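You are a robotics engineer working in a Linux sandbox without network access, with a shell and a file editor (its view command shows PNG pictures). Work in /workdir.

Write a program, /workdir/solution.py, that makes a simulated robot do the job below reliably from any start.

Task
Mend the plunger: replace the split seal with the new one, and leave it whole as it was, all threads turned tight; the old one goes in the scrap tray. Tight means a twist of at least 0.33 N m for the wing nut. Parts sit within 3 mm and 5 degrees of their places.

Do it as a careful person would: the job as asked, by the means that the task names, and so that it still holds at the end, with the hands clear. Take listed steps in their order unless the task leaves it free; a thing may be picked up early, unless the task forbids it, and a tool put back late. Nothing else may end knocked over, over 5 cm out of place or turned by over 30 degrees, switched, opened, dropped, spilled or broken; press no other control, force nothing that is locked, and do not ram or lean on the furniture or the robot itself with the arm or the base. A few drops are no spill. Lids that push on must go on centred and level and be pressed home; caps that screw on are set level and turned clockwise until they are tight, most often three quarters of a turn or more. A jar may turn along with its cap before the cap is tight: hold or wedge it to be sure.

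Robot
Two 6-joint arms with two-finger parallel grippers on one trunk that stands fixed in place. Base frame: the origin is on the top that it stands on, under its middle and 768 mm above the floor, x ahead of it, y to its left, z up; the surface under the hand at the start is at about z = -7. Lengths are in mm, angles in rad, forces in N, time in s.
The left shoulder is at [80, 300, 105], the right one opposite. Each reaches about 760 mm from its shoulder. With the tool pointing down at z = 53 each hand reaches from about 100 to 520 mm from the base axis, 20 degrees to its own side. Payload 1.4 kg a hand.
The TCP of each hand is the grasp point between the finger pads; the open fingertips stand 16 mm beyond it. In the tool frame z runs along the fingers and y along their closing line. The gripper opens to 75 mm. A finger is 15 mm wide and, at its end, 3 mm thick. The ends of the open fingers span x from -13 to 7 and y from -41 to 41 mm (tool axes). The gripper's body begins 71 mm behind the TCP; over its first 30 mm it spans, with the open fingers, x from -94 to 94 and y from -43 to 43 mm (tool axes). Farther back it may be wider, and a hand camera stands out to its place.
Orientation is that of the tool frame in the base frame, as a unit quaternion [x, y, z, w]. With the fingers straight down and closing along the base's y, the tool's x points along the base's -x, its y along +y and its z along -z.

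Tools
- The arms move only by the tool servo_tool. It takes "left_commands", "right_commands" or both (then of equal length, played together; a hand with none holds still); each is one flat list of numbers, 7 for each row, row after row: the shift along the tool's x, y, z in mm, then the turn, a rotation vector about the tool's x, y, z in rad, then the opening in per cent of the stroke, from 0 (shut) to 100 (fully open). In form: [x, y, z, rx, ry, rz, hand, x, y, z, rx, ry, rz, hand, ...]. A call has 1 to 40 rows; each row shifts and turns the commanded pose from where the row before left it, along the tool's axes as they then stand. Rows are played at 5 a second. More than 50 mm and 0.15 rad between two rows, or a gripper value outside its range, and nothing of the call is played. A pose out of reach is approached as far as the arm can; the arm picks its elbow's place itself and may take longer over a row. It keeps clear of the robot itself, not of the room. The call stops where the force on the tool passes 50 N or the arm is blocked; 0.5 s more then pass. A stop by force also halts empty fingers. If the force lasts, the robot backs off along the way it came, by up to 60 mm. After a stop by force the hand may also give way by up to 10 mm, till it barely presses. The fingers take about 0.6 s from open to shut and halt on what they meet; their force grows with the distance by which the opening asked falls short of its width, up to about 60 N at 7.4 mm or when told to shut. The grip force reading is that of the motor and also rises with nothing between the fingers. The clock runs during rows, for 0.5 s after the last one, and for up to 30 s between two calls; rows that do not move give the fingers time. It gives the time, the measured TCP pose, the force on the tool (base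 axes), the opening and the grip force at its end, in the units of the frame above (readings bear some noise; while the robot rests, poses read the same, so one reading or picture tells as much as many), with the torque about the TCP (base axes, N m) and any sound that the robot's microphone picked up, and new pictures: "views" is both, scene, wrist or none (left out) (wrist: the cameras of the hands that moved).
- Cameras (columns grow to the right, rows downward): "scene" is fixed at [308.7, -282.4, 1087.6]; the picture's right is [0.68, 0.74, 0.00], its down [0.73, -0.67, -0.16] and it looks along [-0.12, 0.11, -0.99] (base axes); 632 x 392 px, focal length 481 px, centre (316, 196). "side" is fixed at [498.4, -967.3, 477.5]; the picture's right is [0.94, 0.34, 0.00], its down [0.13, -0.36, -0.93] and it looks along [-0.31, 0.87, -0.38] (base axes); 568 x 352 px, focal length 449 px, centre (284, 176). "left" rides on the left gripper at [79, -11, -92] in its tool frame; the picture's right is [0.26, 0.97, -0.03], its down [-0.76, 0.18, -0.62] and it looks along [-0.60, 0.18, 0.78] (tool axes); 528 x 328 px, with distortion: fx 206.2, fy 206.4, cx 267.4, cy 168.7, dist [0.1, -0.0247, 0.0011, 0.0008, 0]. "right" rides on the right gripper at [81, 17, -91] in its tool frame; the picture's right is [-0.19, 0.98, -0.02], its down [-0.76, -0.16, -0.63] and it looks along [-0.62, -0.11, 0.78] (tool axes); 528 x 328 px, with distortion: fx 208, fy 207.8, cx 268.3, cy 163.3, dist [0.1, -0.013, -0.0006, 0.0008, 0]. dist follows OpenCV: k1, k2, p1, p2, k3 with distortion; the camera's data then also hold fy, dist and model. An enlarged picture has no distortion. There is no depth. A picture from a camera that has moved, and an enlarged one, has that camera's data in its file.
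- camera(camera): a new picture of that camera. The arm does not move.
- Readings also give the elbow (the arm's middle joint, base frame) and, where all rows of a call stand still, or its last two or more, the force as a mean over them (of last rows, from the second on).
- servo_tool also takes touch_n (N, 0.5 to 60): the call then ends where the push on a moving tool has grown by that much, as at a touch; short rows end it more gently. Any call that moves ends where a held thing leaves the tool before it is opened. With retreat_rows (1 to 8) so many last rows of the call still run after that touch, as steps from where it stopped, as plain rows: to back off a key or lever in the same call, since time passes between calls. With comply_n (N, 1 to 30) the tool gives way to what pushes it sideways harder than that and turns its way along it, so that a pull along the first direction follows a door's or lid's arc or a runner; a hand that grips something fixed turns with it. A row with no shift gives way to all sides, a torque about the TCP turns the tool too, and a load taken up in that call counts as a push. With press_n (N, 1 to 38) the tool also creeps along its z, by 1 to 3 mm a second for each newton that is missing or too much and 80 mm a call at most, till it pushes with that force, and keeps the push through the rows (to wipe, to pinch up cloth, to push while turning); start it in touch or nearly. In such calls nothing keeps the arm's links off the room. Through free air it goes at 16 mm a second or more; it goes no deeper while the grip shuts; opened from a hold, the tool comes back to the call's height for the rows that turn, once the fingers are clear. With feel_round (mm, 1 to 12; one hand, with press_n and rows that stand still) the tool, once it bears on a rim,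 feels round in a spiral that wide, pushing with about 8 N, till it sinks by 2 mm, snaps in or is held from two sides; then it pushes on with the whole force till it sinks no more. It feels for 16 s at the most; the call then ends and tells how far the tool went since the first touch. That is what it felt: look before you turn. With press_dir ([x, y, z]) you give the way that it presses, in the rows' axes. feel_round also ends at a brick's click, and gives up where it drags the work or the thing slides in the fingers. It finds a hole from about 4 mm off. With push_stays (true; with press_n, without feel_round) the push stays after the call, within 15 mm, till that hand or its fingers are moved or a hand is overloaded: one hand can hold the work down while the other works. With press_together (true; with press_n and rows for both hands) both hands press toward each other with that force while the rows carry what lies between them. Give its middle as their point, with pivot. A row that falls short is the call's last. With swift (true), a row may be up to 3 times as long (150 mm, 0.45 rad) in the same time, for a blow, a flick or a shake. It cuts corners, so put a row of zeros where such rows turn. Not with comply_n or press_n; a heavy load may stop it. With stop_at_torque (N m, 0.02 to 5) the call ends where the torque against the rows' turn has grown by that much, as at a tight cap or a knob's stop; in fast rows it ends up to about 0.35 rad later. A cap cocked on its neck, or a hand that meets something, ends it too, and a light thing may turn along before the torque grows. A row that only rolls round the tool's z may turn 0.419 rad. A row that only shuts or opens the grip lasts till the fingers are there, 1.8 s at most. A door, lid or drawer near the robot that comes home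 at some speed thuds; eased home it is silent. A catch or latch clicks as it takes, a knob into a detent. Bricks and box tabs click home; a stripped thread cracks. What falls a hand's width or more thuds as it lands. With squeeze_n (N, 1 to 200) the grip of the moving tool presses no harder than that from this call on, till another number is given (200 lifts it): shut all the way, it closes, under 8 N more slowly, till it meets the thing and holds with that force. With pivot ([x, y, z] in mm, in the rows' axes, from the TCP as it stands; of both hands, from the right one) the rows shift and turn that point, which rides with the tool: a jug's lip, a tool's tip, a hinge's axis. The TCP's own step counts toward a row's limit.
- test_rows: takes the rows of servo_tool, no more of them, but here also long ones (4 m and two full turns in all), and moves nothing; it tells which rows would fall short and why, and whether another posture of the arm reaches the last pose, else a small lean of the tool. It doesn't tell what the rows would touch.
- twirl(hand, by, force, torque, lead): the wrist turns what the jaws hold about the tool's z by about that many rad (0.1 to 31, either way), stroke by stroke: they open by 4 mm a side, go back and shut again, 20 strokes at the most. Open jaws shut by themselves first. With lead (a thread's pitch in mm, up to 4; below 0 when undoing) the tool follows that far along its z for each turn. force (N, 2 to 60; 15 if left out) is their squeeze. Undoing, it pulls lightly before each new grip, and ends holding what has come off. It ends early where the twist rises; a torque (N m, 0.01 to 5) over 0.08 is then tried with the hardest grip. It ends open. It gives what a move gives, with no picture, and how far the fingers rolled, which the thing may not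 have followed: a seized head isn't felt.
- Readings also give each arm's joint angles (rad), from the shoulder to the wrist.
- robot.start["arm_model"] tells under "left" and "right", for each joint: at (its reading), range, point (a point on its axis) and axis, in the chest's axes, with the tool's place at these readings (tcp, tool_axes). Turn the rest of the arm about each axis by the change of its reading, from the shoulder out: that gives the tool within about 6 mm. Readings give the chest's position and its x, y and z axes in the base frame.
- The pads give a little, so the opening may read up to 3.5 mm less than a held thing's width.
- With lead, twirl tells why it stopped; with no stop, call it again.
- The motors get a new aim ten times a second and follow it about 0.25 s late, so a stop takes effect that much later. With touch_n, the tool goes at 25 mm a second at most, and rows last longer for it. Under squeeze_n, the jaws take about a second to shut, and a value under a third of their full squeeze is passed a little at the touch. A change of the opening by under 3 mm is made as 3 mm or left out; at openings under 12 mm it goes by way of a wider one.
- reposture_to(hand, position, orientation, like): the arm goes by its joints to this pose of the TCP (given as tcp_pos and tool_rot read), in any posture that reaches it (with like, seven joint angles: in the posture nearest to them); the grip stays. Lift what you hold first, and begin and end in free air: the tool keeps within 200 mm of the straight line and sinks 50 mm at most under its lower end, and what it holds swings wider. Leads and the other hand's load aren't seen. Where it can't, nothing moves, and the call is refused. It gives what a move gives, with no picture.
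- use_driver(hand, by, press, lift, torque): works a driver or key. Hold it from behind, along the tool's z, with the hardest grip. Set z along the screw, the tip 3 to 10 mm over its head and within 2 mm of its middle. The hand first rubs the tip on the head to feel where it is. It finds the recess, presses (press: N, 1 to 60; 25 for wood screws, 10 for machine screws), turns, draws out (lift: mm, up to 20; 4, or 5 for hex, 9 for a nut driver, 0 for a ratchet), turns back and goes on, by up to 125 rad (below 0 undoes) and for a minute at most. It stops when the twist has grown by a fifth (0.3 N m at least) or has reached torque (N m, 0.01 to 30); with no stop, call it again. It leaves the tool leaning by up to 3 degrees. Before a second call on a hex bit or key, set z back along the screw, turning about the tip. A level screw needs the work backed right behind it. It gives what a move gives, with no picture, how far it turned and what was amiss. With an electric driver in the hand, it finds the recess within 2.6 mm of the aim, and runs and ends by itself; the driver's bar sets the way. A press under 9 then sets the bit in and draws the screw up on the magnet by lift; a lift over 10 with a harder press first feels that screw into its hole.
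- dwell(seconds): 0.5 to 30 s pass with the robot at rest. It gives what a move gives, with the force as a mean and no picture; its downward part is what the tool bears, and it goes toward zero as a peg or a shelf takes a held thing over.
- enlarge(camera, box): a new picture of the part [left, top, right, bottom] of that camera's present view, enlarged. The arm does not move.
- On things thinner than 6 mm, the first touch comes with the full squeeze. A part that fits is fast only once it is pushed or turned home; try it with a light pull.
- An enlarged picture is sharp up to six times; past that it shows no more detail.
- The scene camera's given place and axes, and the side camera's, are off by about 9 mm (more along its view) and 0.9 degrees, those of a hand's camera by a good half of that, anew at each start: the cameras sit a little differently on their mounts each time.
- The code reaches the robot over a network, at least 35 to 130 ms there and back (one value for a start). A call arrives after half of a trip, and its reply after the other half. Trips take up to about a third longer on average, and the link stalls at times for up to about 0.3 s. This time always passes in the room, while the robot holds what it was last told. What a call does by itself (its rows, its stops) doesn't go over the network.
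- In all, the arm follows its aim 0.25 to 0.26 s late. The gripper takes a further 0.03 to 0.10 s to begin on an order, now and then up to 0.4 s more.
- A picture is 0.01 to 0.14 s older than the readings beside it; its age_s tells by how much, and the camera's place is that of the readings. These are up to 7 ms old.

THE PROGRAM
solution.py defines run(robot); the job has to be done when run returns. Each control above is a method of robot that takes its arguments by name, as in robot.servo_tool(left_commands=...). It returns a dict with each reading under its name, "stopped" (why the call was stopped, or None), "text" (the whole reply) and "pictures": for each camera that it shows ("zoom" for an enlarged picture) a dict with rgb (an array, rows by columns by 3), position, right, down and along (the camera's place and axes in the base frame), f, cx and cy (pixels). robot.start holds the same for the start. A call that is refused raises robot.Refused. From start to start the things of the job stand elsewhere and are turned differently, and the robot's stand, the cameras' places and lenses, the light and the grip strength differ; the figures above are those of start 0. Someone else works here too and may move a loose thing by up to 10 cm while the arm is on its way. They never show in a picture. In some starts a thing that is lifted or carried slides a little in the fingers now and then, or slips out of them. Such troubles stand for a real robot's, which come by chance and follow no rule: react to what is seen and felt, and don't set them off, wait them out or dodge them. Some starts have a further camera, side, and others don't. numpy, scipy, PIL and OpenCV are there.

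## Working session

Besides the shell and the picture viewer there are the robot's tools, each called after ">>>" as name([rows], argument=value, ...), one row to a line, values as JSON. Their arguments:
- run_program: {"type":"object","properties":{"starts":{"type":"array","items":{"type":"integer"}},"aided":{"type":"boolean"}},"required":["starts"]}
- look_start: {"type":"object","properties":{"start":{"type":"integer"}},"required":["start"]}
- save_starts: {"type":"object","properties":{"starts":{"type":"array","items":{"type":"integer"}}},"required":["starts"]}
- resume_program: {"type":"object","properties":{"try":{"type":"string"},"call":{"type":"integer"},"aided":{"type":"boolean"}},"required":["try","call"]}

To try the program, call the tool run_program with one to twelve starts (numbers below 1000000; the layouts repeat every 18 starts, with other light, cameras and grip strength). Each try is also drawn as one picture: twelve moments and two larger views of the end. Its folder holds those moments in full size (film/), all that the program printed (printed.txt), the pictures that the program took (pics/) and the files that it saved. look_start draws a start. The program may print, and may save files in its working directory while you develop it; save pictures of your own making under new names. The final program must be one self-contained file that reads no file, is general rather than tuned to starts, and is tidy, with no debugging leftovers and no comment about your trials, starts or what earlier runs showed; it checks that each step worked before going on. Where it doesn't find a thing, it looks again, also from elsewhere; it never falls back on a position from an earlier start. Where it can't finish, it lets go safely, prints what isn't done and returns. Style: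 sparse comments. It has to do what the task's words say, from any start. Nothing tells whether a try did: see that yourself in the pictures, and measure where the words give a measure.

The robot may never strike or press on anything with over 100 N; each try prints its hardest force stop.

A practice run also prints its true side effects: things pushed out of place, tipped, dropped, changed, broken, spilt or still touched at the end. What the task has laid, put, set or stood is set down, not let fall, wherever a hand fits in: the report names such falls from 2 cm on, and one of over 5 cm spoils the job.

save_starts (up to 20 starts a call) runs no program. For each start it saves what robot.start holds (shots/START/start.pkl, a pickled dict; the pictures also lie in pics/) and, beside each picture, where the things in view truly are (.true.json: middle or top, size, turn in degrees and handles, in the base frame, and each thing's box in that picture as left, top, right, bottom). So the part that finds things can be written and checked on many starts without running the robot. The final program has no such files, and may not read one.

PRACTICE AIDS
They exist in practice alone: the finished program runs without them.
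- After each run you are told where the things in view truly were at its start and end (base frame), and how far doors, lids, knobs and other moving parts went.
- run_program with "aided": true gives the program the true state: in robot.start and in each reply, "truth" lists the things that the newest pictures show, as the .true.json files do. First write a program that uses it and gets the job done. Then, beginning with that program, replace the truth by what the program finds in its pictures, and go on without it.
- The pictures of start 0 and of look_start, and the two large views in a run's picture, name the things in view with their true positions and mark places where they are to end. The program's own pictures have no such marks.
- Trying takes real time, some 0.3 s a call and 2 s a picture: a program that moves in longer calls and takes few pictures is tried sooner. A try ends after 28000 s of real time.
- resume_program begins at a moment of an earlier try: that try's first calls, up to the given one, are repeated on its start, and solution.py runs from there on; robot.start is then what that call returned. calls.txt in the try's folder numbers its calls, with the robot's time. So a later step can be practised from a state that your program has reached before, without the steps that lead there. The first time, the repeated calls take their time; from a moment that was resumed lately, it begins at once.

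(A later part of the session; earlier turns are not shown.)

```bash
cd /workdir && cat src/d_arm.py src/e_bench.py src/g_moves.py
```

```text
# ---------------------------------------------------------------- the arms

JOINTS = [0, 1, 3, 4, 5, 6]
DOWN = np.diag([-1.0, 1, -1])
# balls (x, y, z, radius) in tool axes that cover a shut finger; the gripper's body and camera; the unrolled wrist
BLADE = [(x, thick / 2, min(z, TIP - thick / 2), thick / 2) for z, back, front, thick in FINGER
         for x in (back + thick / 2, front - thick / 2)] + [(-42, 5, -27, 7), (-70, 8, -48, 10), (-92, 8, -52, 8)]
HAND = [(x, y, -86, 17) for x in (-80, -44, -8) for y in (-30, 30)] + [
    (84, 13, -97, 21), (84, -13, -97, 21), (35, 0, -112, 18), (-44, 0, -130, 42)]
WRIST = np.array([(-44, 0, -180, 38), (-112, 0, -183, 44), (-50, 0, -240, 50)])


def hand_balls(width, load=()):
    blades = [(x, side * (y + width / 2), z, r) for x, y, z, r in BLADE for side in (1, -1)]
    return np.array(blades + HAND + [(*p, 0) for p in load])


def lowest(T, width):
    """The least heights of the fingertips and of the rest of the hand at a tool pose."""
    balls = hand_balls(width)
    heights = apply(T, balls[:, :3])[:, 2] - balls[:, 3]
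    return heights[balls[:, 2] > 0].min(), heights[balls[:, 2] < -20].min()


class Chain:
    """The kinematics of one arm, for one posture or many."""

    def __init__(self, start, side):
        model, chest = start["arm_model"][side], np.array(start["chest position"])
        self.signs = np.array([model["axis"][0][2] if k in (0, 5, 6) else 1 for k in JOINTS])
        self.at = np.array(model["at"])[JOINTS] * self.signs
        self.limits = np.sort(np.array(model["range"])[JOINTS].T * self.signs, axis=0)
        self.points = np.array(model["point"])[JOINTS] + chest
        self.axes = unit(np.array(model["axis"])[JOINTS]) * self.signs[:, None]
        self.home = pose(model["tcp"] + chest, Rotation.from_matrix(np.array(model["tool_axes"]).T).as_matrix())
        self.foot = self.points[0] * [1, 1, 0]
        self.crosses = np.cross(np.eye(3), self.axes[:, None])

    def links(self, q):
        """How each link has moved from the model's posture."""
        angles = (q - self.at)[..., None, None]
        R = np.eye(3) + np.sin(angles) * self.crosses + (1 - np.cos(angles)) * (self.crosses @ self.crosses)
        moves = pose(self.points - (R @ self.points[..., None])[..., 0], R)
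        for k in range(1, 6):
            moves[..., k, :, :] = moves[..., k - 1, :, :] @ moves[..., k, :, :]
        return moves

    def tool(self, q):
        return self.links(q)[..., 5, :, :] @ self.home

    def bearing(self, p):
        return np.arctan2(p[..., 1] - self.foot[1], p[..., 0] - self.foot[0])

    def solve(self, T):
        """Joint angles for a tool pose, regardless of their limits; NaN where it is out of reach."""
        pitch_axis, side_axis, roll_axis = self.axes[3:]
        wrist = self.points[5] + roll_axis * ((self.points[4] - self.points[5]) @ roll_axis)
        corners = (np.vstack([self.points[1:4], wrist]) - self.foot) @ (np.cross(pitch_axis, Z) + 1j * Z)
        upper, fore, hand = np.diff(corners)
        motion = T @ inv(self.home)
        there = motion[..., :3, :3] @ wrist + motion[..., :3, 3]
        slew = self.bearing(there) - self.bearing(self.foot + np.cross(pitch_axis, Z))
        before = np.array([side_axis, pitch_axis, np.cross(side_axis, pitch_axis)])
        after = np.array([side_axis, np.cross(roll_axis, side_axis), roll_axis]).T
        R = before @ rot(-slew[..., None] * Z) @ motion[..., :3, :3] @ after
        pitch, roll = np.arctan2(R[..., 0, 2], R[..., 2, 2]), np.arctan2(R[..., 1, 0], R[..., 1, 1])
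        side = np.arcsin(pitch_axis @ roll_axis) - np.arcsin(np.clip(R[..., 1, 2], -1, 1))
        span = (np.linalg.norm((there - self.foot)[..., :2], axis=-1) + 1j * there[..., 2]
                - hand * np.exp(-1j * pitch) - corners[0])
        cosine = (abs(span) ** 2 - abs(upper) ** 2 - abs(fore) ** 2) / (2 * abs(upper * fore))
        elbow = np.arccos(np.where(abs(cosine) < 1, cosine, np.nan)) - np.angle(upper / fore)
        shoulder = np.angle((upper + fore * np.exp(-1j * np.nan_to_num(elbow))) / span)
        q = self.at + np.stack([slew, shoulder, elbow, pitch - shoulder - elbow, side, roll], -1)
        q[..., 5] = wrap(q[..., 5])
        return q


class Arm:
    """One arm, moved in true poses: its joints truly stand at their readings plus the offsets."""

    def __init__(self, robot, side):
        self.robot, self.side, self.chain = robot, side, Chain(robot.start, side)
        self.foot, self.offsets = self.chain.foot, np.zeros(6)
        self.take(robot.start)
        self.aim, self.opening, self.trail = self.read, self.width, []
        self.mount = inv(self.read) @ camera_pose(robot.start["pictures"][side])

    def take(self, reply):
        def get(name):
            return np.array(reply[f"{self.side}_{name}"], float)
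        self.reply = reply
        self.read = pose(get("tcp_pos"), Rotation.from_quat(get("tool_rot")).as_matrix())
        self.q = self.chain.solve(self.read)
        if np.isnan(self.q).any():
            self.q = get("joint angles")[JOINTS] * self.chain.signs
        self.width, self.force, self.torque = float(get("width")), get("wrist_force"), get("torque")

    def true(self, q):
        return self.chain.tool(q + self.offsets)

    @property
    def T(self):
        return self.true(self.q)

    @property
    def goal(self):
        q = self.chain.solve(self.aim)
        return self.T if np.isnan(q).any() else self.true(q)

    def joints(self, T):
        return self.chain.solve(np.asarray(T)) - self.offsets

    def reaches(self, T):
        q, (low, high) = self.joints(T), self.chain.limits
        return ((q > low + [0.03, 0.03, 0.45, 0.03, 0.03, 0.03]) & (q < high - 0.03)).all(-1)

    def radius(self, p):
        return norm((p - self.foot)[:2])

    def upright(self, p, roll=0.0):
        """The tool pointing down with its tips at p, rolled from the line that leads away from the arm's foot."""
        return pose(p + TIP * Z, rot(Z * (self.chain.bearing(p) + roll)) @ DOWN)

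    def roll(self, T):
        return wrap(heading(levelled(T @ pose(R=DOWN))) - self.chain.bearing(T[:3, 3]))

    def eased(self, T):
        """T, leaning outwards about the fingertips as little as the arm needs."""
        tips = apply(T, TIP * Z)
        axis = unit(np.cross(tips - self.foot, Z))
        leaning = about(tips, np.arange(85)[:, None] * DEG * axis) @ T
        return leaning[self.reaches(leaning).argmax()]

    def balls(self, q, width, load=()):
        """Centres and radii of balls that cover the arm and the points that it carries, for each posture."""
        local, q = hand_balls(width, load), np.atleast_2d(q)
        hand = [balls[:, :3] @ T[:, :3, :3].swapaxes(1, 2) + T[:, None, :3, 3]
                for balls, T in ((local, self.true(q)), (WRIST, self.true(q * [1, 1, 1, 1, 1, 0])))]
        moves = self.chain.links(q + self.offsets)
        joints = (moves[..., :3, :3] @ self.chain.points[..., None])[..., 0] + moves[..., :3, 3]
        limbs = [np.linspace(joints[:, k], joints[:, k + 1], 5, endpoint=False, axis=1) for k in (1, 2)]
        return np.concatenate(hand + limbs, 1), np.r_[local[:, 3], WRIST[:, 3], np.full(5, 40), np.full(5, 50)]

    def rows(self, aims):
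        """Rows for poses as the arm reads them, and the poses that the rounded rows lead to."""
        rows, ends = [], [self.aim]
        for aim in aims:
            step = inv(ends[-1]) @ aim
            shift, turn = step[:3, 3].round(1), rotvec(step).round(3)
            rows.append([*shift, *turn, np.clip(self.opening / STROKE * 100, 0, 100)])
            ends.append(ends[-1] @ pose(shift, rot(turn)))
        return {f"{self.side}_commands": np.ravel(rows).tolist()}, ends[-1]

    def hindrance(self, postures):
        """The robot's own objection to these postures, if it has one."""
        aims = self.chain.tool(np.clip(postures, *self.chain.limits + [[0.02], [-0.02]]))
        text = self.robot.test_rows(**self.rows(aims[::-1][::len(aims) // 40 + 1][::-1])[0])["text"]
        return text if "short" in text else None

    def send(self, aims, **options):
        """Play poses as the arm reads them. Returns why the arm did not get through, if it did not."""
        aims = [T for A, B in zip([self.aim, *aims], aims) for T in between(A, B, 45, 0.145)]
        for k in range(0, len(aims), 40):
            commands, end = self.rows(aims[k:k + 40])
            self.take(self.robot.servo_tool(**commands, **options))
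            self.aim = end
            self.trail += [aim[:3, 3] for aim in aims[k:k + 40]]
            trace(self, len(aims), options)  # DEBUG
            short = "out of reach" in self.reply["text"] and norm(gap(self.aim, self.read)[:3]) > 3
            if self.reply["stopped"] or short:
                self.aim = self.read
                return self.reply["stopped"] or "out of reach"
        return None

    def follow(self, poses, **options):
        postures, (low, high) = self.joints(poses), self.chain.limits
        if not ((postures > low - 0.2) & (postures < high + 0.2)).all():
            raise Trouble("the arm cannot reach")
        return self.send(self.chain.tool(np.clip(postures, low + 0.01, high - 0.01)), **options)

    def move(self, T, step=10.0, turn=0.12, **options):
        return self.follow([self.eased(way) for way in between(self.goal, T, step, turn)], **options)

    def resync(self, share=1.0):
        """In free air, count what sag and friction leave of the way as a lasting offset of the commands."""
        self.aim = nudge(self.aim, share * gap(self.aim, self.read) * [1, 1, 1, 0.5, 0.5, 0.5])

    def settle(self, T, within=0.7):
        T = self.eased(T)
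        self.move(T)
        taken = np.zeros(3)
        for _ in range(6):
            miss = gap(self.T, T)[:3]
            taken += miss
            if norm(miss * [1, 1, 0.7]) < within or norm(taken) > 9:
                break
            self.resync(0.8)
            self.move(T)
        return gap(self.T, T)[:3]

    def jaws(self, opening, **options):
        self.opening = opening
        self.send([self.aim] * 2, **options)


# ---------------------------------------------------------------- what is known about the bench

POST, HELD, LYING, LOST = "on the post", "in the hand", "lying loose", "lost"


class Solid:
    """A convex obstacle, padded by so many millimetres."""

    def __init__(self, name, corners, pad=0.0):
        self.name, self.corners, self.pad = name, corners, pad
        self.planes = np.unique(ConvexHull(corners).equations.round(4), axis=0)

    def distance(self, P):
        return (P @ self.planes[:, :3].T + self.planes[:, 3]).max(-1) - self.pad


class Part:
    """A loose part. T is its pose on the plunger, in the tool or on the bench, as its place says.

    Its foot sits at seat on the plunger. The fingertips take it at grip above its foot, where it is that wide;
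    if it lies tipped over, they take it where it is widest."""

    def __init__(self, name, shape, hull, seat, grip, width, widest):
        self.name, self.shape, self.hull, self.widest = name, shape, hull, widest
        self.seat, self.grip, self.width, self.height = seat, grip, width, hull[:, 2].max()
        self.place, self.T, self.trail, self.misses = LOST, None, [], []

    def put(self, place, T):
        self.place, self.T = place, T

    def lose(self, *places):
        """Note that it went missing from somewhere along these places."""
        self.place, self.trail = LOST, 25 * np.unique(np.rint(np.multiply(places, [1, 1, 0]) / 25), axis=0)


class Bench:
    def __init__(self, robot):
        self.arms = [Arm(robot, side) for side in ("right", "left")]
        self.arm = None
        self.W = self.tray = self.leaflet = None
        self.size, self.tray_size, self.level = np.ones(3), None, -4.0
        self.tall_things = []
        wings = [(WING + y * Y) * [x, 1, 1] for x in (-1, 1) for y in (-2.45, 2.45)]
        self.nut = Part("wing nut", NUT, np.vstack([rings((10.2, 0), (10.2, 11)), *wings]), 97, 2.3, 20.4, 13)
        self.follower = Part("follower", FOLLOWER, rings((22.9, 0), (22.9, 4), (15, 25.3)), 71.7, 14.5, 30, 2)
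        self.old, self.new = (Part(name, SEAL, rings((26.6, 0), (27.8, 16.1)), 68, 3.5, 55.6, 10)
                              for name in ("split seal", "new seal"))
        self.parts = [self.old, self.new, self.follower, self.nut]

    def at(self, place):
        return [part for part in self.parts if part.place == place]

    def seat(self, part):
        return pose(part.seat * self.size * Z)

    def pose(self, part):
        return (self.W if part.place == POST else self.arm.T if part.place == HELD else np.eye(4)) @ part.T

    def body(self, part, T):
        return Body(part.shape, T, self.size)

    def hull(self, part, T):
        return apply(T, part.hull * self.size)

    def middle(self, part, T):
        return apply(T, part.height / 2 * self.size * Z)

    def floor(self, part, T):
        return self.hull(part, T)[:, 2].min()

    def resting(self, part, place, R):
        """The pose of a part that is turned by R and rests on the level of a place, with its middle over it."""
        T = pose(R=R[:3, :3])
        return nudge(T, place - [*self.middle(part, T)[:2], self.floor(part, T)])

    def plunger(self, W, parts, taller=1.0):
        size = self.size * [1, 1, taller]
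        return [Body(STAND, W, size)] + [Body(p.shape, W @ nudge(p.T, (taller - 1) * p.T[2, 3] * Z), size) for p in parts]

    def crown(self):
        """The height of the stud or of what sits highest on it."""
        return max([STUD_TOP * self.size[2]] + [self.hull(part, part.T)[:, 2].max() + 3 for part in self.at(POST)])

    def solids(self, hollow=False):
        """Everything that stands on the bench, the arms' moving links aside; a hollow tray is just its walls."""
        solids = [Solid("mast", rings((52, 0), (45, 75))),
                  Solid("mast", np.vstack([rings((28, 0)), rings((28, 600)) - 130 * X]))]
        for arm in self.arms:
            solids += [Solid("foot", arm.foot + block(76, 204, -10, 22) - 20 * np.sign(arm.foot) * Y),
                       Solid("foot", arm.foot + rings((48, 0), (55, 150)))]
        if self.W is not None:
            crown = (23 if self.crown() > (STUD_TOP + 1) * self.size[2] else 16, self.crown() / self.size[2])
            for corners in (block(138, 84, 0, 16), block(66, 56, 0, 30), rings((29, 0), (29, 85), crown)):
                solids.append(Solid("plunger", apply(self.W, corners * self.size)))
        if self.tray is not None:
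            length, width = self.tray_size
            walls = [wall for side in (-0.5, 0.5) for wall in (block(4, width, 0, 28) + side * (length - 4) * X,
                                                               block(length, 4, 0, 28) + side * (width - 4) * Y)]
            solids += [Solid("tray", apply(self.tray, corners)) for corners in (walls if hollow else [np.vstack(walls)])]
        if self.leaflet is not None:
            solids.append(Solid("leaflet", self.leaflet, 10))
        solids += [Solid("tall thing", corners, 20) for corners in self.tall_things]
        return solids + [Solid(part.name, self.hull(part, part.T)) for part in self.at(LYING)]


# ---------------------------------------------------------------- getting about

HIGH = 165.0  # fingertips this far above the bench pass over all low things


class Planner:
    def __init__(self, bench):
        self.bench = bench

    def gauge(self, arm, skip=()):
        """A function that tells for each posture how badly it crowds the things around."""
        bench = self.bench
        solids = [solid for solid in bench.solids(hollow=True) if solid.name not in skip]
        load = [p for part in bench.at(HELD) if arm is bench.arm for p in bench.hull(part, part.T)]
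        other = bench.arms[bench.arms[0] is arm]
        (others,), other_radii = other.balls(other.q, other.width)

        def crowding(postures):
            centres, radii = arm.balls(postures, max(arm.opening, arm.width), load)
            centres, radii = np.delete(centres, np.s_[-10:-5], 1), np.delete(radii, np.s_[-10:-5])
            gaps = [solid.distance(centres) for solid in solids] + [centres[..., 2] - bench.level + 4]
            gaps.append((np.linalg.norm(centres[:, :, None] - others[::2], axis=3) - other_radii[::2] - 25).min(2))
            gaps = (np.array(gaps) - radii).min(2)
            return sum(weight * np.maximum(margin - gaps, 0) ** 2 for margin, weight in ((45, 0.06), (18, 1), (4, 30))).sum(0)

        return crowding

    def choose(self, arm, options, rises=(0,), skip=(), worst=25000):
        """The best of some (pose, cost) that the arm can take, also raised by each of rises."""
        crowding, ranked = self.gauge(arm, skip), []
        for T, cost in options:
            poses = [arm.eased(nudge(T, rise * Z)) for rise in rises]
            if arm.reaches(poses).all():
                lean = np.mean([norm(gap(T, eased)[3:]) for eased in poses]) / DEG
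                ranked.append((cost + 25 * lean + crowding(arm.joints(poses)).max(), T, poses))
        for cost, T, poses in sorted(ranked, key=lambda entry: entry[0])[:20]:
            beyond = arm.eased(nudge(poses[0], 7 * unit((arm.foot - T[:3, 3]) * [1, 1, 0]) - 6 * Z))
            route = self.route(arm, poses[-1], HIGH, 260)
            if cost < worst and route is not None and not arm.hindrance([*route[::len(route) // 30 + 1], *arm.joints([*poses[::-1], beyond])]):
                say('choose', T[:3, 3], round(arm.roll(T) / DEG), round(cost), len(ranked))  # DEBUG
                return T
        raise Trouble("the place is out of the arm's reach")

    def route(self, arm, T, height, radius):
        """Postures that rise to a height, draw in to a radius, swing round and come down to T."""
        legs = []
        for end in (arm.goal, T):
            tips = apply(end, TIP * Z)
            top = nudge(end, max(self.bench.level + height - tips[2], 0) * Z)
            leg = [arm.eased(way) for way in (end, *between(end, top, 25, 1))]
            if arm.radius(tips) > radius:
                inner = arm.foot + (apply(top, TIP * Z) - arm.foot) * [radius / arm.radius(tips), radius / arm.radius(tips), 1]
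                leg.append(arm.eased(arm.upright(inner, np.clip(arm.roll(end), -1.7, 1.7))))
            legs.append(leg)
        corners = arm.joints(legs[0] + legs[1][::-1])
        if np.isnan(corners).any():
            return None
        steps = np.maximum(np.linalg.norm(np.diff(arm.true(corners)[:, :3, 3], axis=0), axis=1) / 22,
                           np.abs(np.diff(corners, axis=0)).max(1) / 0.1)
        return np.vstack([np.linspace(a, b, int(n) + 2)[1:] for a, b, n in zip(corners, corners[1:], steps) if n > 0.01]
                         + [corners[-1:]])

    def travel(self, arm, T, skip=(), least=0.0):
        """Take the arm to T by the clearest of a few routes."""
        T, crowding, ranked = arm.eased(T), self.gauge(arm, skip), []
        for height, radius in itertools.product({max(h, least) for h in (0, 50, 75, 105, 135, 155, 180, 220)},
                                                (1000, 330, 260, 190)):
            route = self.route(arm, T, height, radius)
            if route is not None:
                ranked.append((crowding(route).sum() + 6 * len(route), route))
        for cost, route in sorted(ranked, key=lambda entry: entry[0]):
            if not arm.hindrance(route):
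                say('travel', T[:3, 3], round(cost), len(route))  # DEBUG
                stop = arm.follow(arm.true(route))
                if stop:
                    raise Trouble(f"the arm was stopped on its way ({stop})")
                arm.resync(0.6)
                return
        raise Trouble("there is no way for the arm")

    def stand_aside(self, arm, places, eye, margin):
        """Move an arm from over these places, as seen from an eye, unless it is clear of them. True if it moved."""
        rays = unit(eye[:3, 3] - places)

        def cover(T):
            (centres,), radii = arm.balls(arm.joints(arm.eased(T)), arm.width)
            gaps = (np.linalg.norm(np.cross(centres[:, None] - places, rays), axis=2) - radii[:, None]).min(0)
            return np.clip(margin - gaps, 0, margin).mean() / margin

        now = cover(arm.T)
        poses = [arm.upright(arm.foot + [r * np.cos(a), r * np.sin(a), self.bench.level + HIGH])
                 for r in (200, 290) for a in np.arange(-90, 91, 10) * DEG]
        if now < 0.01 or min(map(cover, poses)) > 0.7 * now:
            return False
        options = [(T, 3000 * cover(T) / now + norm(gap(arm.T, T)[:3])) for T in poses]
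        self.travel(arm, self.choose(arm, options), least=HIGH)
        return True
```

```bash
cd /workdir && cat src/f_scene.py
```

```text
# ---------------------------------------------------------------- the scene camera

SURE, FOUND = 0.6, 0.66  # the share of its edges by which a part counts as seen: where it must be, and anywhere
# the shades of the leaflet's print from its top down, 0 for ink to 9 for paper
PRINT = np.pad([list(map(int, row)) for row in """
867776677777788999 898888799986799977 898699898888898988 984399996699995899 810136986699985899 985227975469975489
899988999899778788 899997996699888888 999899994499201006 998699841379203206 985579841116322237 998788888678888877
""".split()], 1, constant_values=2)


def zoom(robot, camera, eye, points=None, pad=0.0, screens=()):
    """An enlarged picture of these points with pad millimetres around them, or of the whole view."""
    lens = robot.start["pictures"][camera]
    size = np.array(np.shape(lens["rgb"])[1::-1])
    low, high = 0 * size, size
    if points is not None:
        local = apply(inv(eye), points)
        depth = np.maximum(local[:, 2:], 20)
        pixels, room = local[:, :2] / depth * lens["f"] + [lens["cx"], lens["cy"]], pad * lens["f"] / depth
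        low, high = np.clip((pixels - room).min(0), 0, size - 50), np.clip((pixels + room).max(0), 50, size)
    reply = robot.enlarge(camera=camera, box=[int(v) for v in (*low, *high)])
    return View(reply["pictures"]["zoom"], eye, screens)


def blur(image, sigma):
    return cv2.GaussianBlur(image.astype(np.float32), (0, 0), max(sigma, 0.3))


def disc(radius):
    return cv2.getStructuringElement(cv2.MORPH_ELLIPSE, (2 * max(int(round(radius)), 1) + 1,) * 2)


def peaks(image, least, apart):
    """The pixels of an image's local maxima, highest first."""
    v, u = np.nonzero((image > least) & (image == cv2.dilate(image, disc(apart))))
    return np.c_[u, v][np.argsort(-image[v, u])]


def find_leaflet(view, level):
    """The corners of the leaning leaflet and its stand, or None."""
    grain = view.grain(view.on_level(view.centre, level + 120))
    rows, columns = (np.ravel(k).astype(np.float32) for k in np.indices(PRINT.shape))
    across, up, shades = (columns - 9.5) / 18, (12.5 - rows) / 12, np.ravel(PRINT).astype(np.float32)
    usual, spread = np.array([415, 0.41, 255]), np.array([35, 0.025, 22])

    def sheets(crowd):
        x, y, yaw, width, run, height = crowd.T
        c, s = width * np.cos(yaw), width * np.sin(yaw)
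        return np.c_[x, y, level + 0 * x], np.c_[c, s, 0 * x], np.c_[-s * run, c * run, height]

    def likeness(crowd, image):
        foot, side, rise = sheets(crowd)
        axes = np.stack([foot - view.eye[:3, 3], side, rise], 1) @ view.eye[:3, :3]
        u, v, w = (axes[..., k].astype(np.float32) @ np.array([1 + 0 * up, across, up]) for k in range(3))
        found = cv2.remap(image, *((view.f * c / w + middle).astype(np.float32) for c, middle in zip((u, v), view.centre)),
                          cv2.INTER_NEAREST, borderValue=0)
        seen = (found != 0).astype(np.float32)
        n = seen.sum(1) + 1e-3
        mean, shade = found.sum(1) / n, seen @ shades / n
        spreads = ((found ** 2).sum(1) / n - mean ** 2 + 0.005) * (seen @ shades ** 2 / n - shade ** 2 + 0.5)
        return ((found @ shades / n - mean * shade) / np.sqrt(spreads) * (n / len(shades)) ** 0.3
                - 0.004 * (((crowd[:, 3:] - usual) / spread) ** 2).sum(1))

    dice = np.random.default_rng(0)
    feet = view.on_level(dice.uniform(0, view.size, (80000, 2)), level)
    crowd = np.c_[feet[:, :2], dice.uniform(-np.pi, np.pi, len(feet)), dice.normal(usual, spread / 2, (len(feet), 3))]
    for sigma, rounds in ((14, 2), (8, 14)):
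        image = np.where(view.hidden, np.float32(0), blur(view.tones[..., 0], sigma / grain))
        crowd, score = evolve(lambda tried: np.concatenate([likeness(part, image) for part in np.array_split(tried, 20)]),
                              crowd, rounds)
        best = crowd[:1]
        crowd = np.repeat(crowd[:50], 200, 0) + dice.normal(0, [12, 12, 0.07, *spread / 2], (10000, 6))
    foot, side, rise = (v[0] for v in sheets(best))
    say('leaflet', score, best[0])  # DEBUG
    if score < 0.45:
        return None
    nearer = rise + 25 * unit(view.eye[:3, 3] - foot - rise)
    return np.array([foot + a * side + b for a in (-0.5, 0.5) for b in (0, nearer, rise * [1.15, 1.15, 0])])


def find_tray(view, p, sizes):
    """The pose and size of the red oblong near p, or None."""
    redness = view.tones[..., 1] - np.percentile(view.tones[..., 1], 25)
    evidence, cell = np.clip((redness - 0.17) / 0.05, view.hidden - 1.0, 1), 3
    grid = np.dstack([*np.mgrid[-64:64, -64:64] + 0.5, np.zeros((128, 128))]) * cell
    found = []
    for yaw in np.arange(0, 180, 3) * DEG:
        T = pose(p) @ spin(yaw)
        total = cv2.integral(np.minimum(*(view.sample(evidence, apply(T, grid + z * Z)) for z in (5, 23))))
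        for size in sizes:
            m, n = np.rint(np.divide(size, cell)).astype(int)
            sums = total[m:, n:] - total[m:, :-n] - total[:-m, n:] + total[:-m, :-n]
            corner = np.argwhere(sums > sums.max() - 5).mean(0)
            found.append((sums.max(), T @ pose([*(corner + [m / 2, n / 2] - 64) * cell, 0]), size))
    score, T, size = max(found, key=lambda entry: entry[0])
    say('tray', T[:3, 3], heading(T) / DEG, size, score * cell ** 2 / np.prod(size))  # DEBUG
    shot('tray', view, clouds=[apply(T, block(*size, 0, 25))])  # DEBUG
    return (T, size) if score * cell ** 2 > 0.5 * np.prod(size) else None


def tilts(*angles):
    """Rotations that tilt by these many degrees to all sides."""
    return [rot(turn) for a in np.array(angles) * DEG
            for turn in rings((a, 0), count=max(int(17 * np.sin(a) ** 0.7), 1))]


class Eye:
    """What both cameras can do with their bench_view(points, pad), in which the robot is masked."""

    whole = None  # an earlier whole view to compare with

    def match(self, view, part, poses, reach, spread, yaws=range(0, 180, 7), tries=3):
        """The pose of a part within reach of one of these poses, and the share of its edges met."""
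        bench = self.bench
        poses = [T @ spin(a * DEG) for T in poses for a in (yaws if part is bench.nut else [0])]
        found, slack = [(poses[0], 0.0)], max(1.5, 22 * spread[3])
        for _, k, shift in sweep(view, [[bench.body(part, T)] for T in poses], reach, slack)[:tries]:
            rough = nudge(poses[k], shift)
            x, met = locate([view], lambda x: [bench.body(part, nudge(rough, x))], spread, (slack, 0.8))
            found.append((nudge(rough, x), met))
            if met > 0.8 and (tries <= 3 or met > 0.92):
                break
        return max(found, key=lambda entry: entry[1])

    def recognise(self, part, T):
        """Like match, for a part that lies near T, on any of its sides."""
        bench = self.bench
        view = self.bench_view([bench.middle(part, T)], 55)
        view.screens += bench.plunger(bench.W, bench.at(POST))
        sway = 0.015 if slope(T) < 3 * DEG else 0.06
        place = np.r_[bench.middle(part, T)[:2], bench.floor(part, T)]
        best, met = self.match(view, part, [T], 35, [2, 2, 3, sway, sway, 0.08])
        first = met  # DEBUG
        if met < 0.9:
            poses = [bench.resting(part, place, R) for R in tilts(0, 22, 45, 67, 88, 111, 133, 157, 180)]
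            other, other_met = self.match(view, part, poses, 35, [3, 3, 4, 0.12, 0.12, 0.12], range(0, 180, 23), 8)
            if other_met > met + 0.04:
                best, met = other, other_met
        if any(norm((bench.middle(part, best) - bench.middle(known, known.T))[:2]) < 15
               for known in bench.at(LYING) if known is not part):
            met = 0.0
        say('recognise', type(self).__name__, part.name, bench.middle(part, best), f'tilt {slope(best) / DEG:.0f} {first:.2f} {met:.2f}', true_of(self.robot, part))  # DEBUG
        shot('sight', view, [bench.body(part, best)])  # DEBUG
        keep('recognise', view=view, part=bench.parts.index(part), T=T, size=bench.size, W=bench.W, truth=dict(self.robot.truth))  # DEBUG
        return best, met, view

    def marks(self, view, trail, reach):
        """Places within reach of a trail where something new or unknown stands out, likeliest first."""
        bench, cell = self.bench, 2.5
        x, y = np.meshgrid(*(np.arange(along.min() - reach, along.max() + reach, cell) for along in trail.T[:2]))
        grid = np.dstack([x, y, np.full(x.shape, bench.level + 8)])

        def contrast(tones, hidden):
            tones = np.clip(128 + 100 * view.sample(tones - np.median(tones, axis=(0, 1)), grid), 0, 255).astype(np.uint8)
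            steps = np.linalg.norm(cv2.absdiff(tones, cv2.medianBlur(tones, 35)), axis=2) / 100
            return np.minimum(steps, 0.3) * (cv2.erode(view.sample(~(view.hidden | hidden), grid), disc(2)) > 0.99)

        weight = contrast(view.tones, view.covered([solid.corners for solid in bench.solids()]))
        if self.whole:
            stack = apply(bench.W, rings((28, 66), (28, 85), (22, 120)) * bench.size)
            moved = view.covered([stack] + [bench.hull(part, part.T) for part in bench.at(LYING)])
            changed = np.minimum(contrast(view.tones - self.whole.tones, self.whole.hidden), contrast(view.tones, moved))
            weight = 0.4 * weight + changed
        away = np.linalg.norm(grid[:, :, None, :2] - trail[:, :2], axis=3).min(2)
        weight = blur(weight / (1 + away / 250), 8 / cell)
        _LOG.append(1); cv2.imwrite(f'v{len(_LOG):03d}_{_CALLS[0]}_marks.jpg', np.hstack([view.sample(view.rgb, grid)[..., ::-1], np.dstack([weight * 1500, weight * 1500, (weight == 0) * 90])]).clip(0, 255).astype(np.uint8))  # DEBUG
        return [grid[v, u] - 8 * Z for u, v in peaks(weight, 0.025, 25 / cell)]

    def search(self, view, part, reach):
        """Look for a lost part in a view. True if it was found."""
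        bench, best = self.bench, FOUND
        for place in self.marks(view, part.trail, reach)[:6]:
            on_plate = (np.abs(apply(inv(bench.W), place) / bench.size) < [69, 42, 20]).all()
            T, met, _ = self.recognise(part, pose(place + on_plate * 10 * Z))
            met -= 0.08 * sum(norm(T[:2, 3] - miss[:2]) < 20 for miss in part.misses)
            if met > best:
                best = met
                part.put(LYING, T)
            if met > 0.8:
                break
        return part.place == LYING


class Scene(Eye):
    """Finds things from above. The whole view keeps, for each pixel, the last tones that no arm hid."""

    def __init__(self, robot, bench):
        self.robot, self.bench = robot, bench
        self.eye, self.whole = camera_pose(robot.start["pictures"]["scene"]), None
        self.refresh()

    def bench_view(self, points=None, pad=0.0):
        view = zoom(self.robot, "scene", self.eye, points, pad)
        mask = np.zeros(view.hidden.shape, np.uint8)
        for arm in self.bench.arms:
            (centres,), radii = arm.balls(arm.q, arm.width)
            for pixel, radius in zip(view.project(centres), (radii + 15) / np.maximum(view.grain(centres), 0.1)):
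                cv2.circle(mask, [int(v) for v in pixel], int(radius), 1, -1)
        view.hidden = mask > 0
        return view

    def refresh(self):
        view, bench = self.bench_view(), self.bench
        self.middle = view.on_level(view.centre, bench.level)
        self.grain = view.grain(self.middle)
        table = (np.linalg.norm(view.ground(bench.level) - self.middle, axis=2) < 280) & ~view.hidden
        view.tones -= np.median(view.tones[table], axis=0)
        self.latest = view.hidden.copy()
        if self.whole:
            kept = view.hidden & ~self.whole.hidden
            view.tones[kept] = self.whole.tones[kept]
            view.hidden &= ~kept
        self.whole = view
        leaflet = find_leaflet(view, bench.level)
        bench.leaflet = bench.leaflet if leaflet is None else leaflet
        green = (view.tones[..., 1] < -0.15) & (np.abs(view.tones[..., 2]) < -view.tones[..., 1])
        bench.tall_things = self.columns(green, 120, 290)
        shot('scene', view, clouds=[s.corners for s in bench.solids()])  # DEBUG

    def columns(self, mask, width, height):
        """The corners of the upright things, at most that large, that show as the blobs of a mask."""
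        contours, _ = cv2.findContours(mask.astype(np.uint8), cv2.RETR_EXTERNAL, cv2.CHAIN_APPROX_NONE)
        blobs = [self.whole.on_level(c[:, 0], self.bench.level) for c in contours if cv2.contourArea(c) ** 0.5 * self.grain > 25]
        nearest = [blob[np.linalg.norm(blob - self.eye[:3, 3], axis=1).argmin()] for blob in blobs]
        feet = [blob[np.linalg.norm(blob - end, axis=1) < width][::4] for blob, end in zip(blobs, nearest)]
        return [np.vstack(foot + block(2, 2, 0, height)[:, None]) for foot in feet]

    def spots(self, image, least, apart, known):
        """Where an image of the whole view peaks within the arms' reach, off the known solids."""
        covered = self.whole.covered([s.corners for s in self.bench.solids() if s.name in known])
        image = np.where(cv2.dilate(covered.astype(np.uint8), disc(8 / self.grain)) > 0, 0, image).astype(np.float32)
        places = self.whole.on_level(peaks(blur(image, 10 / self.grain), least, apart / self.grain), self.bench.level + 15)
        return [p - 15 * Z for p in places if min(arm.radius(p) for arm in self.bench.arms) < 700
                and norm(p - self.middle) < 600]

    def warmth(self):
        return cv2.morphologyEx(self.whole.tones[..., 1:].sum(2), cv2.MORPH_TOPHAT, disc(80 / self.grain))

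    def find_tray(self):
        bench = self.bench
        sizes = list(itertools.product(range(105, 160, 3), range(87, 135, 3)))
        for p in self.spots(cv2.erode(self.whole.tones[..., 1], disc(20 / self.grain)), 0.17, 90, ["leaflet"])[:3]:
            found = find_tray(self.bench_view([p], 150), p, sizes)
            if found:
                bench.tray, bench.tray_size = found
                return True
        return False

    def find_plunger(self):
        bench = self.bench
        stack = [bench.old, bench.follower]
        for part in stack:
            part.put(POST, bench.seat(part))
        spots = self.spots(np.minimum(self.warmth(), 0.25), 0.1, 60, ["leaflet", "tray"])
        for p in sorted(spots[:8], key=lambda spot: norm(spot - self.middle))[:5]:
            view = self.bench_view([p], 150)
            choices = [(pose(p) @ spin(a), s) for a in np.arange(0, 180, 7.5) * DEG for s in (0.82, 0.9, 0.98, 1.07)]
            for _, k, shift in sweep(view, [[Body(STAND, T, (s, s, 1))] for T, s in choices], 90, 5)[:1]:
                rough, s = nudge(choices[k][0], shift), choices[k][1]

                def build(x):
                    T, size = nudge(rough, x[:2]) @ spin(x[2]), np.array([s + x[3], s + x[3], 1.03 + x[4]])
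                    return [Body(STAND, T, size)] + [Body(b.shape, T @ pose(b.seat * size * Z), size) for b in stack]

                x, met = locate([view], build, [4, 4, 0.06, 0.04, 0.08], (4, 2), 1.1)
                say('plunger', nudge(rough, x[:2])[:3, 3], s + x[3], 1.03 + x[4], _, met)  # DEBUG
                shot('plunger', view, build(x))  # DEBUG
                if met > 0.62 and not view.hidden[tuple(view.project(rough[:3, 3]).astype(int).clip(0, view.size - 1)[::-1])]:
                    bench.W, bench.size = nudge(rough, x[:2]) @ spin(x[2]), np.array([s + x[3], s + x[3], 1.03 + x[4]])
                    for part in (*stack, bench.nut):
                        part.put(POST, bench.seat(part))
                    return True
        return False

    def find_new_seal(self):
        bench = self.bench
        for p in self.spots(self.warmth(), 0.15, 40, ["leaflet", "tray", "plunger"])[:3]:
            view = self.bench_view([p], 90)
            for _, _, shift in sweep(view, [[bench.body(bench.new, pose(p))]], 30, 3)[:1]:

                def build(x):
                    return [Body(SEAL, nudge(pose(p + shift), x[:2]), bench.size * (1 + x[2]))]

                x, met = locate([view], build, [3, 3, 0.02], (2,), 1.2)
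                say('new seal', p + shift, x, met)  # DEBUG
                shot('seal', view, build(x))  # DEBUG
                if met > 0.55:
                    bench.new.put(LYING, nudge(pose(p + shift), x[:2]))
                    return True
        return False

    def room(self, places):
        """How far the bench was seen bare around each of these places."""
        tones = cv2.medianBlur(self.whole.tones, 5)
        rough = cv2.morphologyEx(tones[..., 0], cv2.MORPH_GRADIENT, disc(2)) > 0.13
        tinted = cv2.erode(np.linalg.norm(tones[..., 1:], axis=2), disc(9 / self.grain)) > 0.055
        bare = np.pad(~(rough | tinted | self.whole.hidden)[1:-1, 1:-1], 1).astype(np.uint8)
        u, v = self.whole.project(places).astype(int).clip(0, self.whole.size - 1).T
        cv2.imwrite('bare.png', bare * 255)  # DEBUG
        return cv2.distanceTransform(bare, cv2.DIST_L2, 5)[v, u] * self.grain

    def align(self, motion):
        """Carry the camera, and what it alone has shown, along with a correction of the plunger's pose."""
        bench = self.bench
        self.eye = self.whole.eye = motion @ self.eye
        bench.tall_things = [apply(motion, corners) for corners in bench.tall_things]
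        if bench.leaflet is not None:
            bench.leaflet = apply(motion, bench.leaflet)
        if bench.tray is not None:
            bench.tray = motion @ bench.tray
        for part in bench.at(LYING):
            part.T = motion @ part.T
```

```bash
cd /workdir && cat src/h_eyes.py
```

```text
# ---------------------------------------------------------------- the working hand's camera

class HandCamera(Eye):
    """Measures things close up, and learns from the plunger how the arm and this camera truly stand."""

    def __init__(self, robot, bench):
        self.robot, self.bench, self.arm = robot, bench, bench.arm
        self.rough, self.mount, self.mount_met = bench.W, self.arm.mount, 0.0
        self.given_mount, self.looks, self.proportions = self.arm.mount, [], []

    def view(self, points=None, pad=0.0):
        arm = self.arm
        return zoom(self.robot, arm.side, arm.T @ arm.mount, points, pad, fingers(arm.T, arm.width))

    def bench_view(self, points=None, pad=0.0):
        arm, bench, view = self.arm, self.bench, self.view(points, pad)
        blades = [[(x, side * (arm.width / 2 + y), z) for z, back, front, thick in [*FINGER, (-60, -100, 7, 24)]
                   for x in (back, front + 1) for y in (-1, thick + 1)] for side in (1, -1)]
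        view.hidden = view.covered([apply(arm.T, blade) for blade in blades]
                                   + [bench.hull(part, bench.pose(part)) for part in bench.at(HELD)])
        return view

    def learn_mount(self):
        """Find how the camera sits on the gripper from the fingers' outlines."""
        arm = self.arm
        view = self.view(apply(arm.T, block(1, arm.width + 10, -25, TIP)), 12)
        view.eye, view.screens = self.given_mount, []

        def build(x):
            return fingers(view.eye @ inv(nudge(view.eye, x)), arm.width)

        x, met = locate([view], build, [3.5, 3.5, 3.5, 0.005, 0.005, 0.005], (4, 2, 1), 0.35)
        say('fingers', six(x), met)  # DEBUG
        shot('fingers', view, build(x))  # DEBUG
        if met > max(self.mount_met, 0.5):
            arm.mount = self.mount = nudge(view.eye, x)
            self.mount_met = met

    def plunger_points(self):
        bench = self.bench
        points = apply(bench.W, np.vstack([OBLONG * [60, 36, 8], OBLONG * [16, 16, 122]]) * bench.size)
        return np.vstack([points] + [bench.hull(part, bench.pose(part)) for part in bench.at(HELD)])

    def shifted(self, W, x):
        top = pose(90 * self.bench.size * Z)
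        return nudge(W @ top, x) @ inv(top)

    def study(self):
        """Look at the whole plunger to learn from it. True if it was made out."""
        bench, first = self.bench, not self.looks
        if self.mount_met < 0.85:
            self.learn_mount()
        W, stack = bench.W, [bench.old, bench.follower]
        views = [self.view(self.plunger_points(), 45 if first else 16)]
        if first:
            poses = [nudge(W, dz * Z) @ spin(a * DEG) for a in (-10, -5, 0, 5, 10) for dz in (-14, 0, 14)]
            for _, k, shift in sweep(views[0], [bench.plunger(T, []) for T in poses], 60, 5)[:1]:
                W = nudge(poses[k], shift)
        else:
            views.append(self.view(apply(W, block(40, 40, 72, 115) * bench.size), 8))

        def build(x):
            return bench.plunger(self.shifted(W, x[:6]), stack, 1 + x[6])

        spread = [6, 6, 6, 0.035, 0.035, 0.05, 0.07] if first else [4, 4, 3, 0.02, 0.02, 0.02, 0.02]
        x, met = locate(views, build, spread, within=0.8 if first else 0.5)
        say('study', six(gap(bench.W, self.shifted(W, x[:6]))), bench.size[2] * (1 + x[6]), met)  # DEBUG
        shot('study', views[0], build(x))  # DEBUG
        if met < 0.62:
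            return False
        seen = inv(self.shifted(W, x[:6])) @ views[0].eye
        self.looks.append((self.arm.q, seen[:3, :3], seen[:3, 3] / bench.size[0], 2.0 if first else 1.0))
        self.proportions.append(bench.size[2] / bench.size[0] * (1 + x[6]))
        self.learn()
        return True

    def learn(self):
        """Fit the joints' offsets, the camera's mount and the plunger's place and size to all looks so far."""
        bench, arm = self.bench, self.arm
        loose = 0.4 if self.mount_met else 3.5
        spread = np.r_[np.array([1.2, 0.8, 1, 1.4, 1.4, 2.7]) * DEG, [loose] * 3, [0.003] * 3, 20, 20, 6, 0.05, 0.05]

        def unpack(y):
            y = y * spread
            return y[:6], nudge(np.eye(4), y[6:12]) @ self.mount, nudge(self.rough, y[12:15]) @ spin(y[15]), 1 + y[16]

        def misses(y):
            offsets, mount, W, larger = unpack(y)
            return np.concatenate([gap(arm.chain.tool(q + offsets), W @ pose(p * bench.size[0] * larger, R) @ inv(mount))
                                   / [0.6, 0.6, 0.6, 0.003, 0.003, 0.004] / doubt for q, R, p, doubt in self.looks] + [y])

        solution = least_squares(misses, np.zeros(len(spread)))
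        arm.offsets, arm.mount, bench.W, larger = unpack(solution.x)
        bench.size = bench.size[0] * larger * np.array([1, 1, np.median(self.proportions[1:] or self.proportions)])
        bench.level = bench.W[2, 3]
        for part in bench.at(POST):
            part.T = bench.seat(part)
        say('learnt', arm.offsets / DEG, bench.W[:3, 3], bench.size, solution.cost)  # DEBUG

    def inspect(self, part):
        """Measure how a part sits on the plunger, or in the hand over it.

        Returns the plunger's pose as seen from here, and whether the part was made out."""
        bench, held = self.bench, part.place == HELD
        view = self.view(self.plunger_points(), 8)
        below = [other for other in bench.at(POST) if other is not part]
        view.screens += [bench.body(other, bench.pose(other)) for other in {part, *bench.at(HELD)}]
        x, met = locate([view], lambda x: bench.plunger(self.shifted(bench.W, x), below), [2, 2, 2, 0.01, 0.01, 0.01], (3, 1.5))
        W = self.shifted(bench.W, x)
        view.screens[2:] = bench.plunger(W, below)
        keep('inspect', view=view, part=bench.parts.index(part), parts=[(p.place, p.T) for p in bench.parts], size=bench.size, W=W, T=self.arm.T, truth=dict(self.robot.truth))  # DEBUG
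        if met < 0.55:
            shot('BADplunger', view, view.screens[2:])  # DEBUG
            raise Trouble("the plunger is not where it was")
        T, part_met = self.in_hand(view, part) if held else self.on_post(view, part, W)
        shot('inspect', view, view.screens[2:] + [bench.body(part, T)])  # DEBUG
        say('inspect', part.name, part.place, six(x[:6]), f'{met:.2f} {part_met:.2f}', 'off seat', six(gap(W @ bench.seat(part), T)), f'tilt {slope(T) / DEG:.0f}', true_of(self.robot, part))  # DEBUG
        if part_met > SURE:
            part.T = inv(self.arm.T if held else W) @ T
        return W, part_met > SURE

    def on_post(self, view, part, W):
        """A part's pose on the post, square on its axis unless a cocked one suits clearly better."""
        bench = self.bench
        poses = [W @ pose(z * bench.size * Z) for z in np.arange(part.seat, STUD_TOP + 2, 2)]
        turns = 0.15 if part is bench.nut else 0.001
        cocked, cocked_met = self.match(view, part, poses, 0.8, [0.6, 0.6, 1.5, 0.04, 0.04, turns])
        if cocked_met < 0.75:
            poses = [T @ pose(R=R) for T in poses[::-2] for R in tilts(0, 14, 28)]
            other = self.match(view, part, poses, 4, [1.5, 1.5, 2, 0.08, 0.08, turns], range(0, 180, 15), 5)
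            cocked, cocked_met = other if other[1] > max(cocked_met, SURE) + 0.06 else (cocked, cocked_met)
        local = inv(W) @ cocked

        def place(x):
            return W @ pose((local[2, 3] + x[0]) * Z) @ spin(heading(local) + x[1])

        x, met = locate([view], lambda x: [bench.body(part, place(x))], [2, turns], (1.5, 0.8), 0.6)
        x[0] = max(x[0], part.seat * bench.size[2] - local[2, 3])
        return place(x) if met > min(cocked_met - 0.1, 0.65) else cocked, max(met, cocked_met)

    def in_hand(self, view, part):
        T = self.bench.pose(part)
        spread = [1.2, 1.2, 1.5, 0.03, 0.03, 0.08]
        found = self.match(view, part, [T], 4, spread, range(-28, 29, 7))
        if found[1] < 0.72:
            pads, axis = apply(self.arm.T, PAD), self.arm.T[:3, 1]
            poses = [nudge(about(pads, a * DEG * axis) @ T, dz * Z) for a in range(-90, 91, 10) for dz in (0, -5)]
            found = max(found, self.match(view, part, poses, 12, np.multiply(spread, 2), range(-28, 29, 14)), key=lambda e: e[1])
        return found

    def check_grip(self, part):
        """Measure how a part sits in the hand. True if it was made out."""
        view = self.view(self.bench.hull(part, self.bench.pose(part)), 10)
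        T, met = self.in_hand(view, part)
        say('held', part.name, six(gap(self.bench.pose(part), T)), f'tilt {slope(pose(R=DOWN) @ inv(self.arm.T) @ T) / DEG:.0f} {met:.2f}', true_of(self.robot, part))  # DEBUG
        shot('held', view, [self.bench.body(part, T)])  # DEBUG
        keep('held', view=view, part=self.bench.parts.index(part), inhand=part.T, size=self.bench.size, T=self.arm.T, truth=dict(self.robot.truth))  # DEBUG
        if met > SURE:
            part.T = inv(self.arm.T) @ T
        return met > SURE

    def seal_clings(self):
        """Whether the split seal hangs under the follower in the hand."""
        bench = self.bench
        T = bench.pose(bench.follower) @ inv(bench.seat(bench.follower)) @ bench.seat(bench.old)
        view = self.view(bench.hull(bench.old, T), 10)
        view.screens.append(bench.body(bench.follower, bench.pose(bench.follower)))
        poses = [T] + [nudge(T, -3 * Z) @ pose(R=R) for R in tilts(7)]
        T, met = self.match(view, bench.old, poses, 1, [0.7, 0.7, 1.2, 0.04, 0.04, 0.001])
        say('clings', f'{met:.2f}', true_of(self.robot, bench.old), true_of(self.robot, bench.follower))  # DEBUG
        shot('clings', view, [bench.body(bench.old, T)])  # DEBUG
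        if met > 0.65:
            bench.old.put(HELD, inv(self.arm.T) @ T)
        return met > 0.65

    def sight(self, part):
        """Measure a part that lies about where it is thought to. Returns the view."""
        bench = self.bench
        T, met, view = self.recognise(part, part.T)
        seen = part if met > FOUND else None
        if seen and part.shape is SEAL:
            wall = apply(T, rings((26, 8), (18, 2), count=16) * bench.size)
            seen = bench.new if np.median(view.sample(view.tones[..., 1:].sum(2), wall[None])) > 0.38 else bench.old
            say('warmth', part.name, np.median(view.sample(view.tones[..., 1:].sum(2), wall[None])))  # DEBUG
        if seen and seen.place in (LOST, LYING):
            seen.put(LYING, T)
        if seen is not part:
            part.misses.append(part.T[:3, 3])
            part.lose(part.T[:3, 3], *part.trail)
            raise Trouble(f"the {part.name} is not where it should lie")
        part.trail, part.misses = [], []
        return view

    def sight_tray(self):
        """Measure where the tray stands. True if it was made out."""
        bench, view = self.bench, self.bench_view()
        view.hidden |= view.covered([solid.corners for solid in bench.solids() if solid.name in ("plunger", bench.old.name)])
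        found = find_tray(view, bench.tray[:3, 3], [bench.tray_size])
        if found:
            bench.tray = found[0]
        return bool(found)
```

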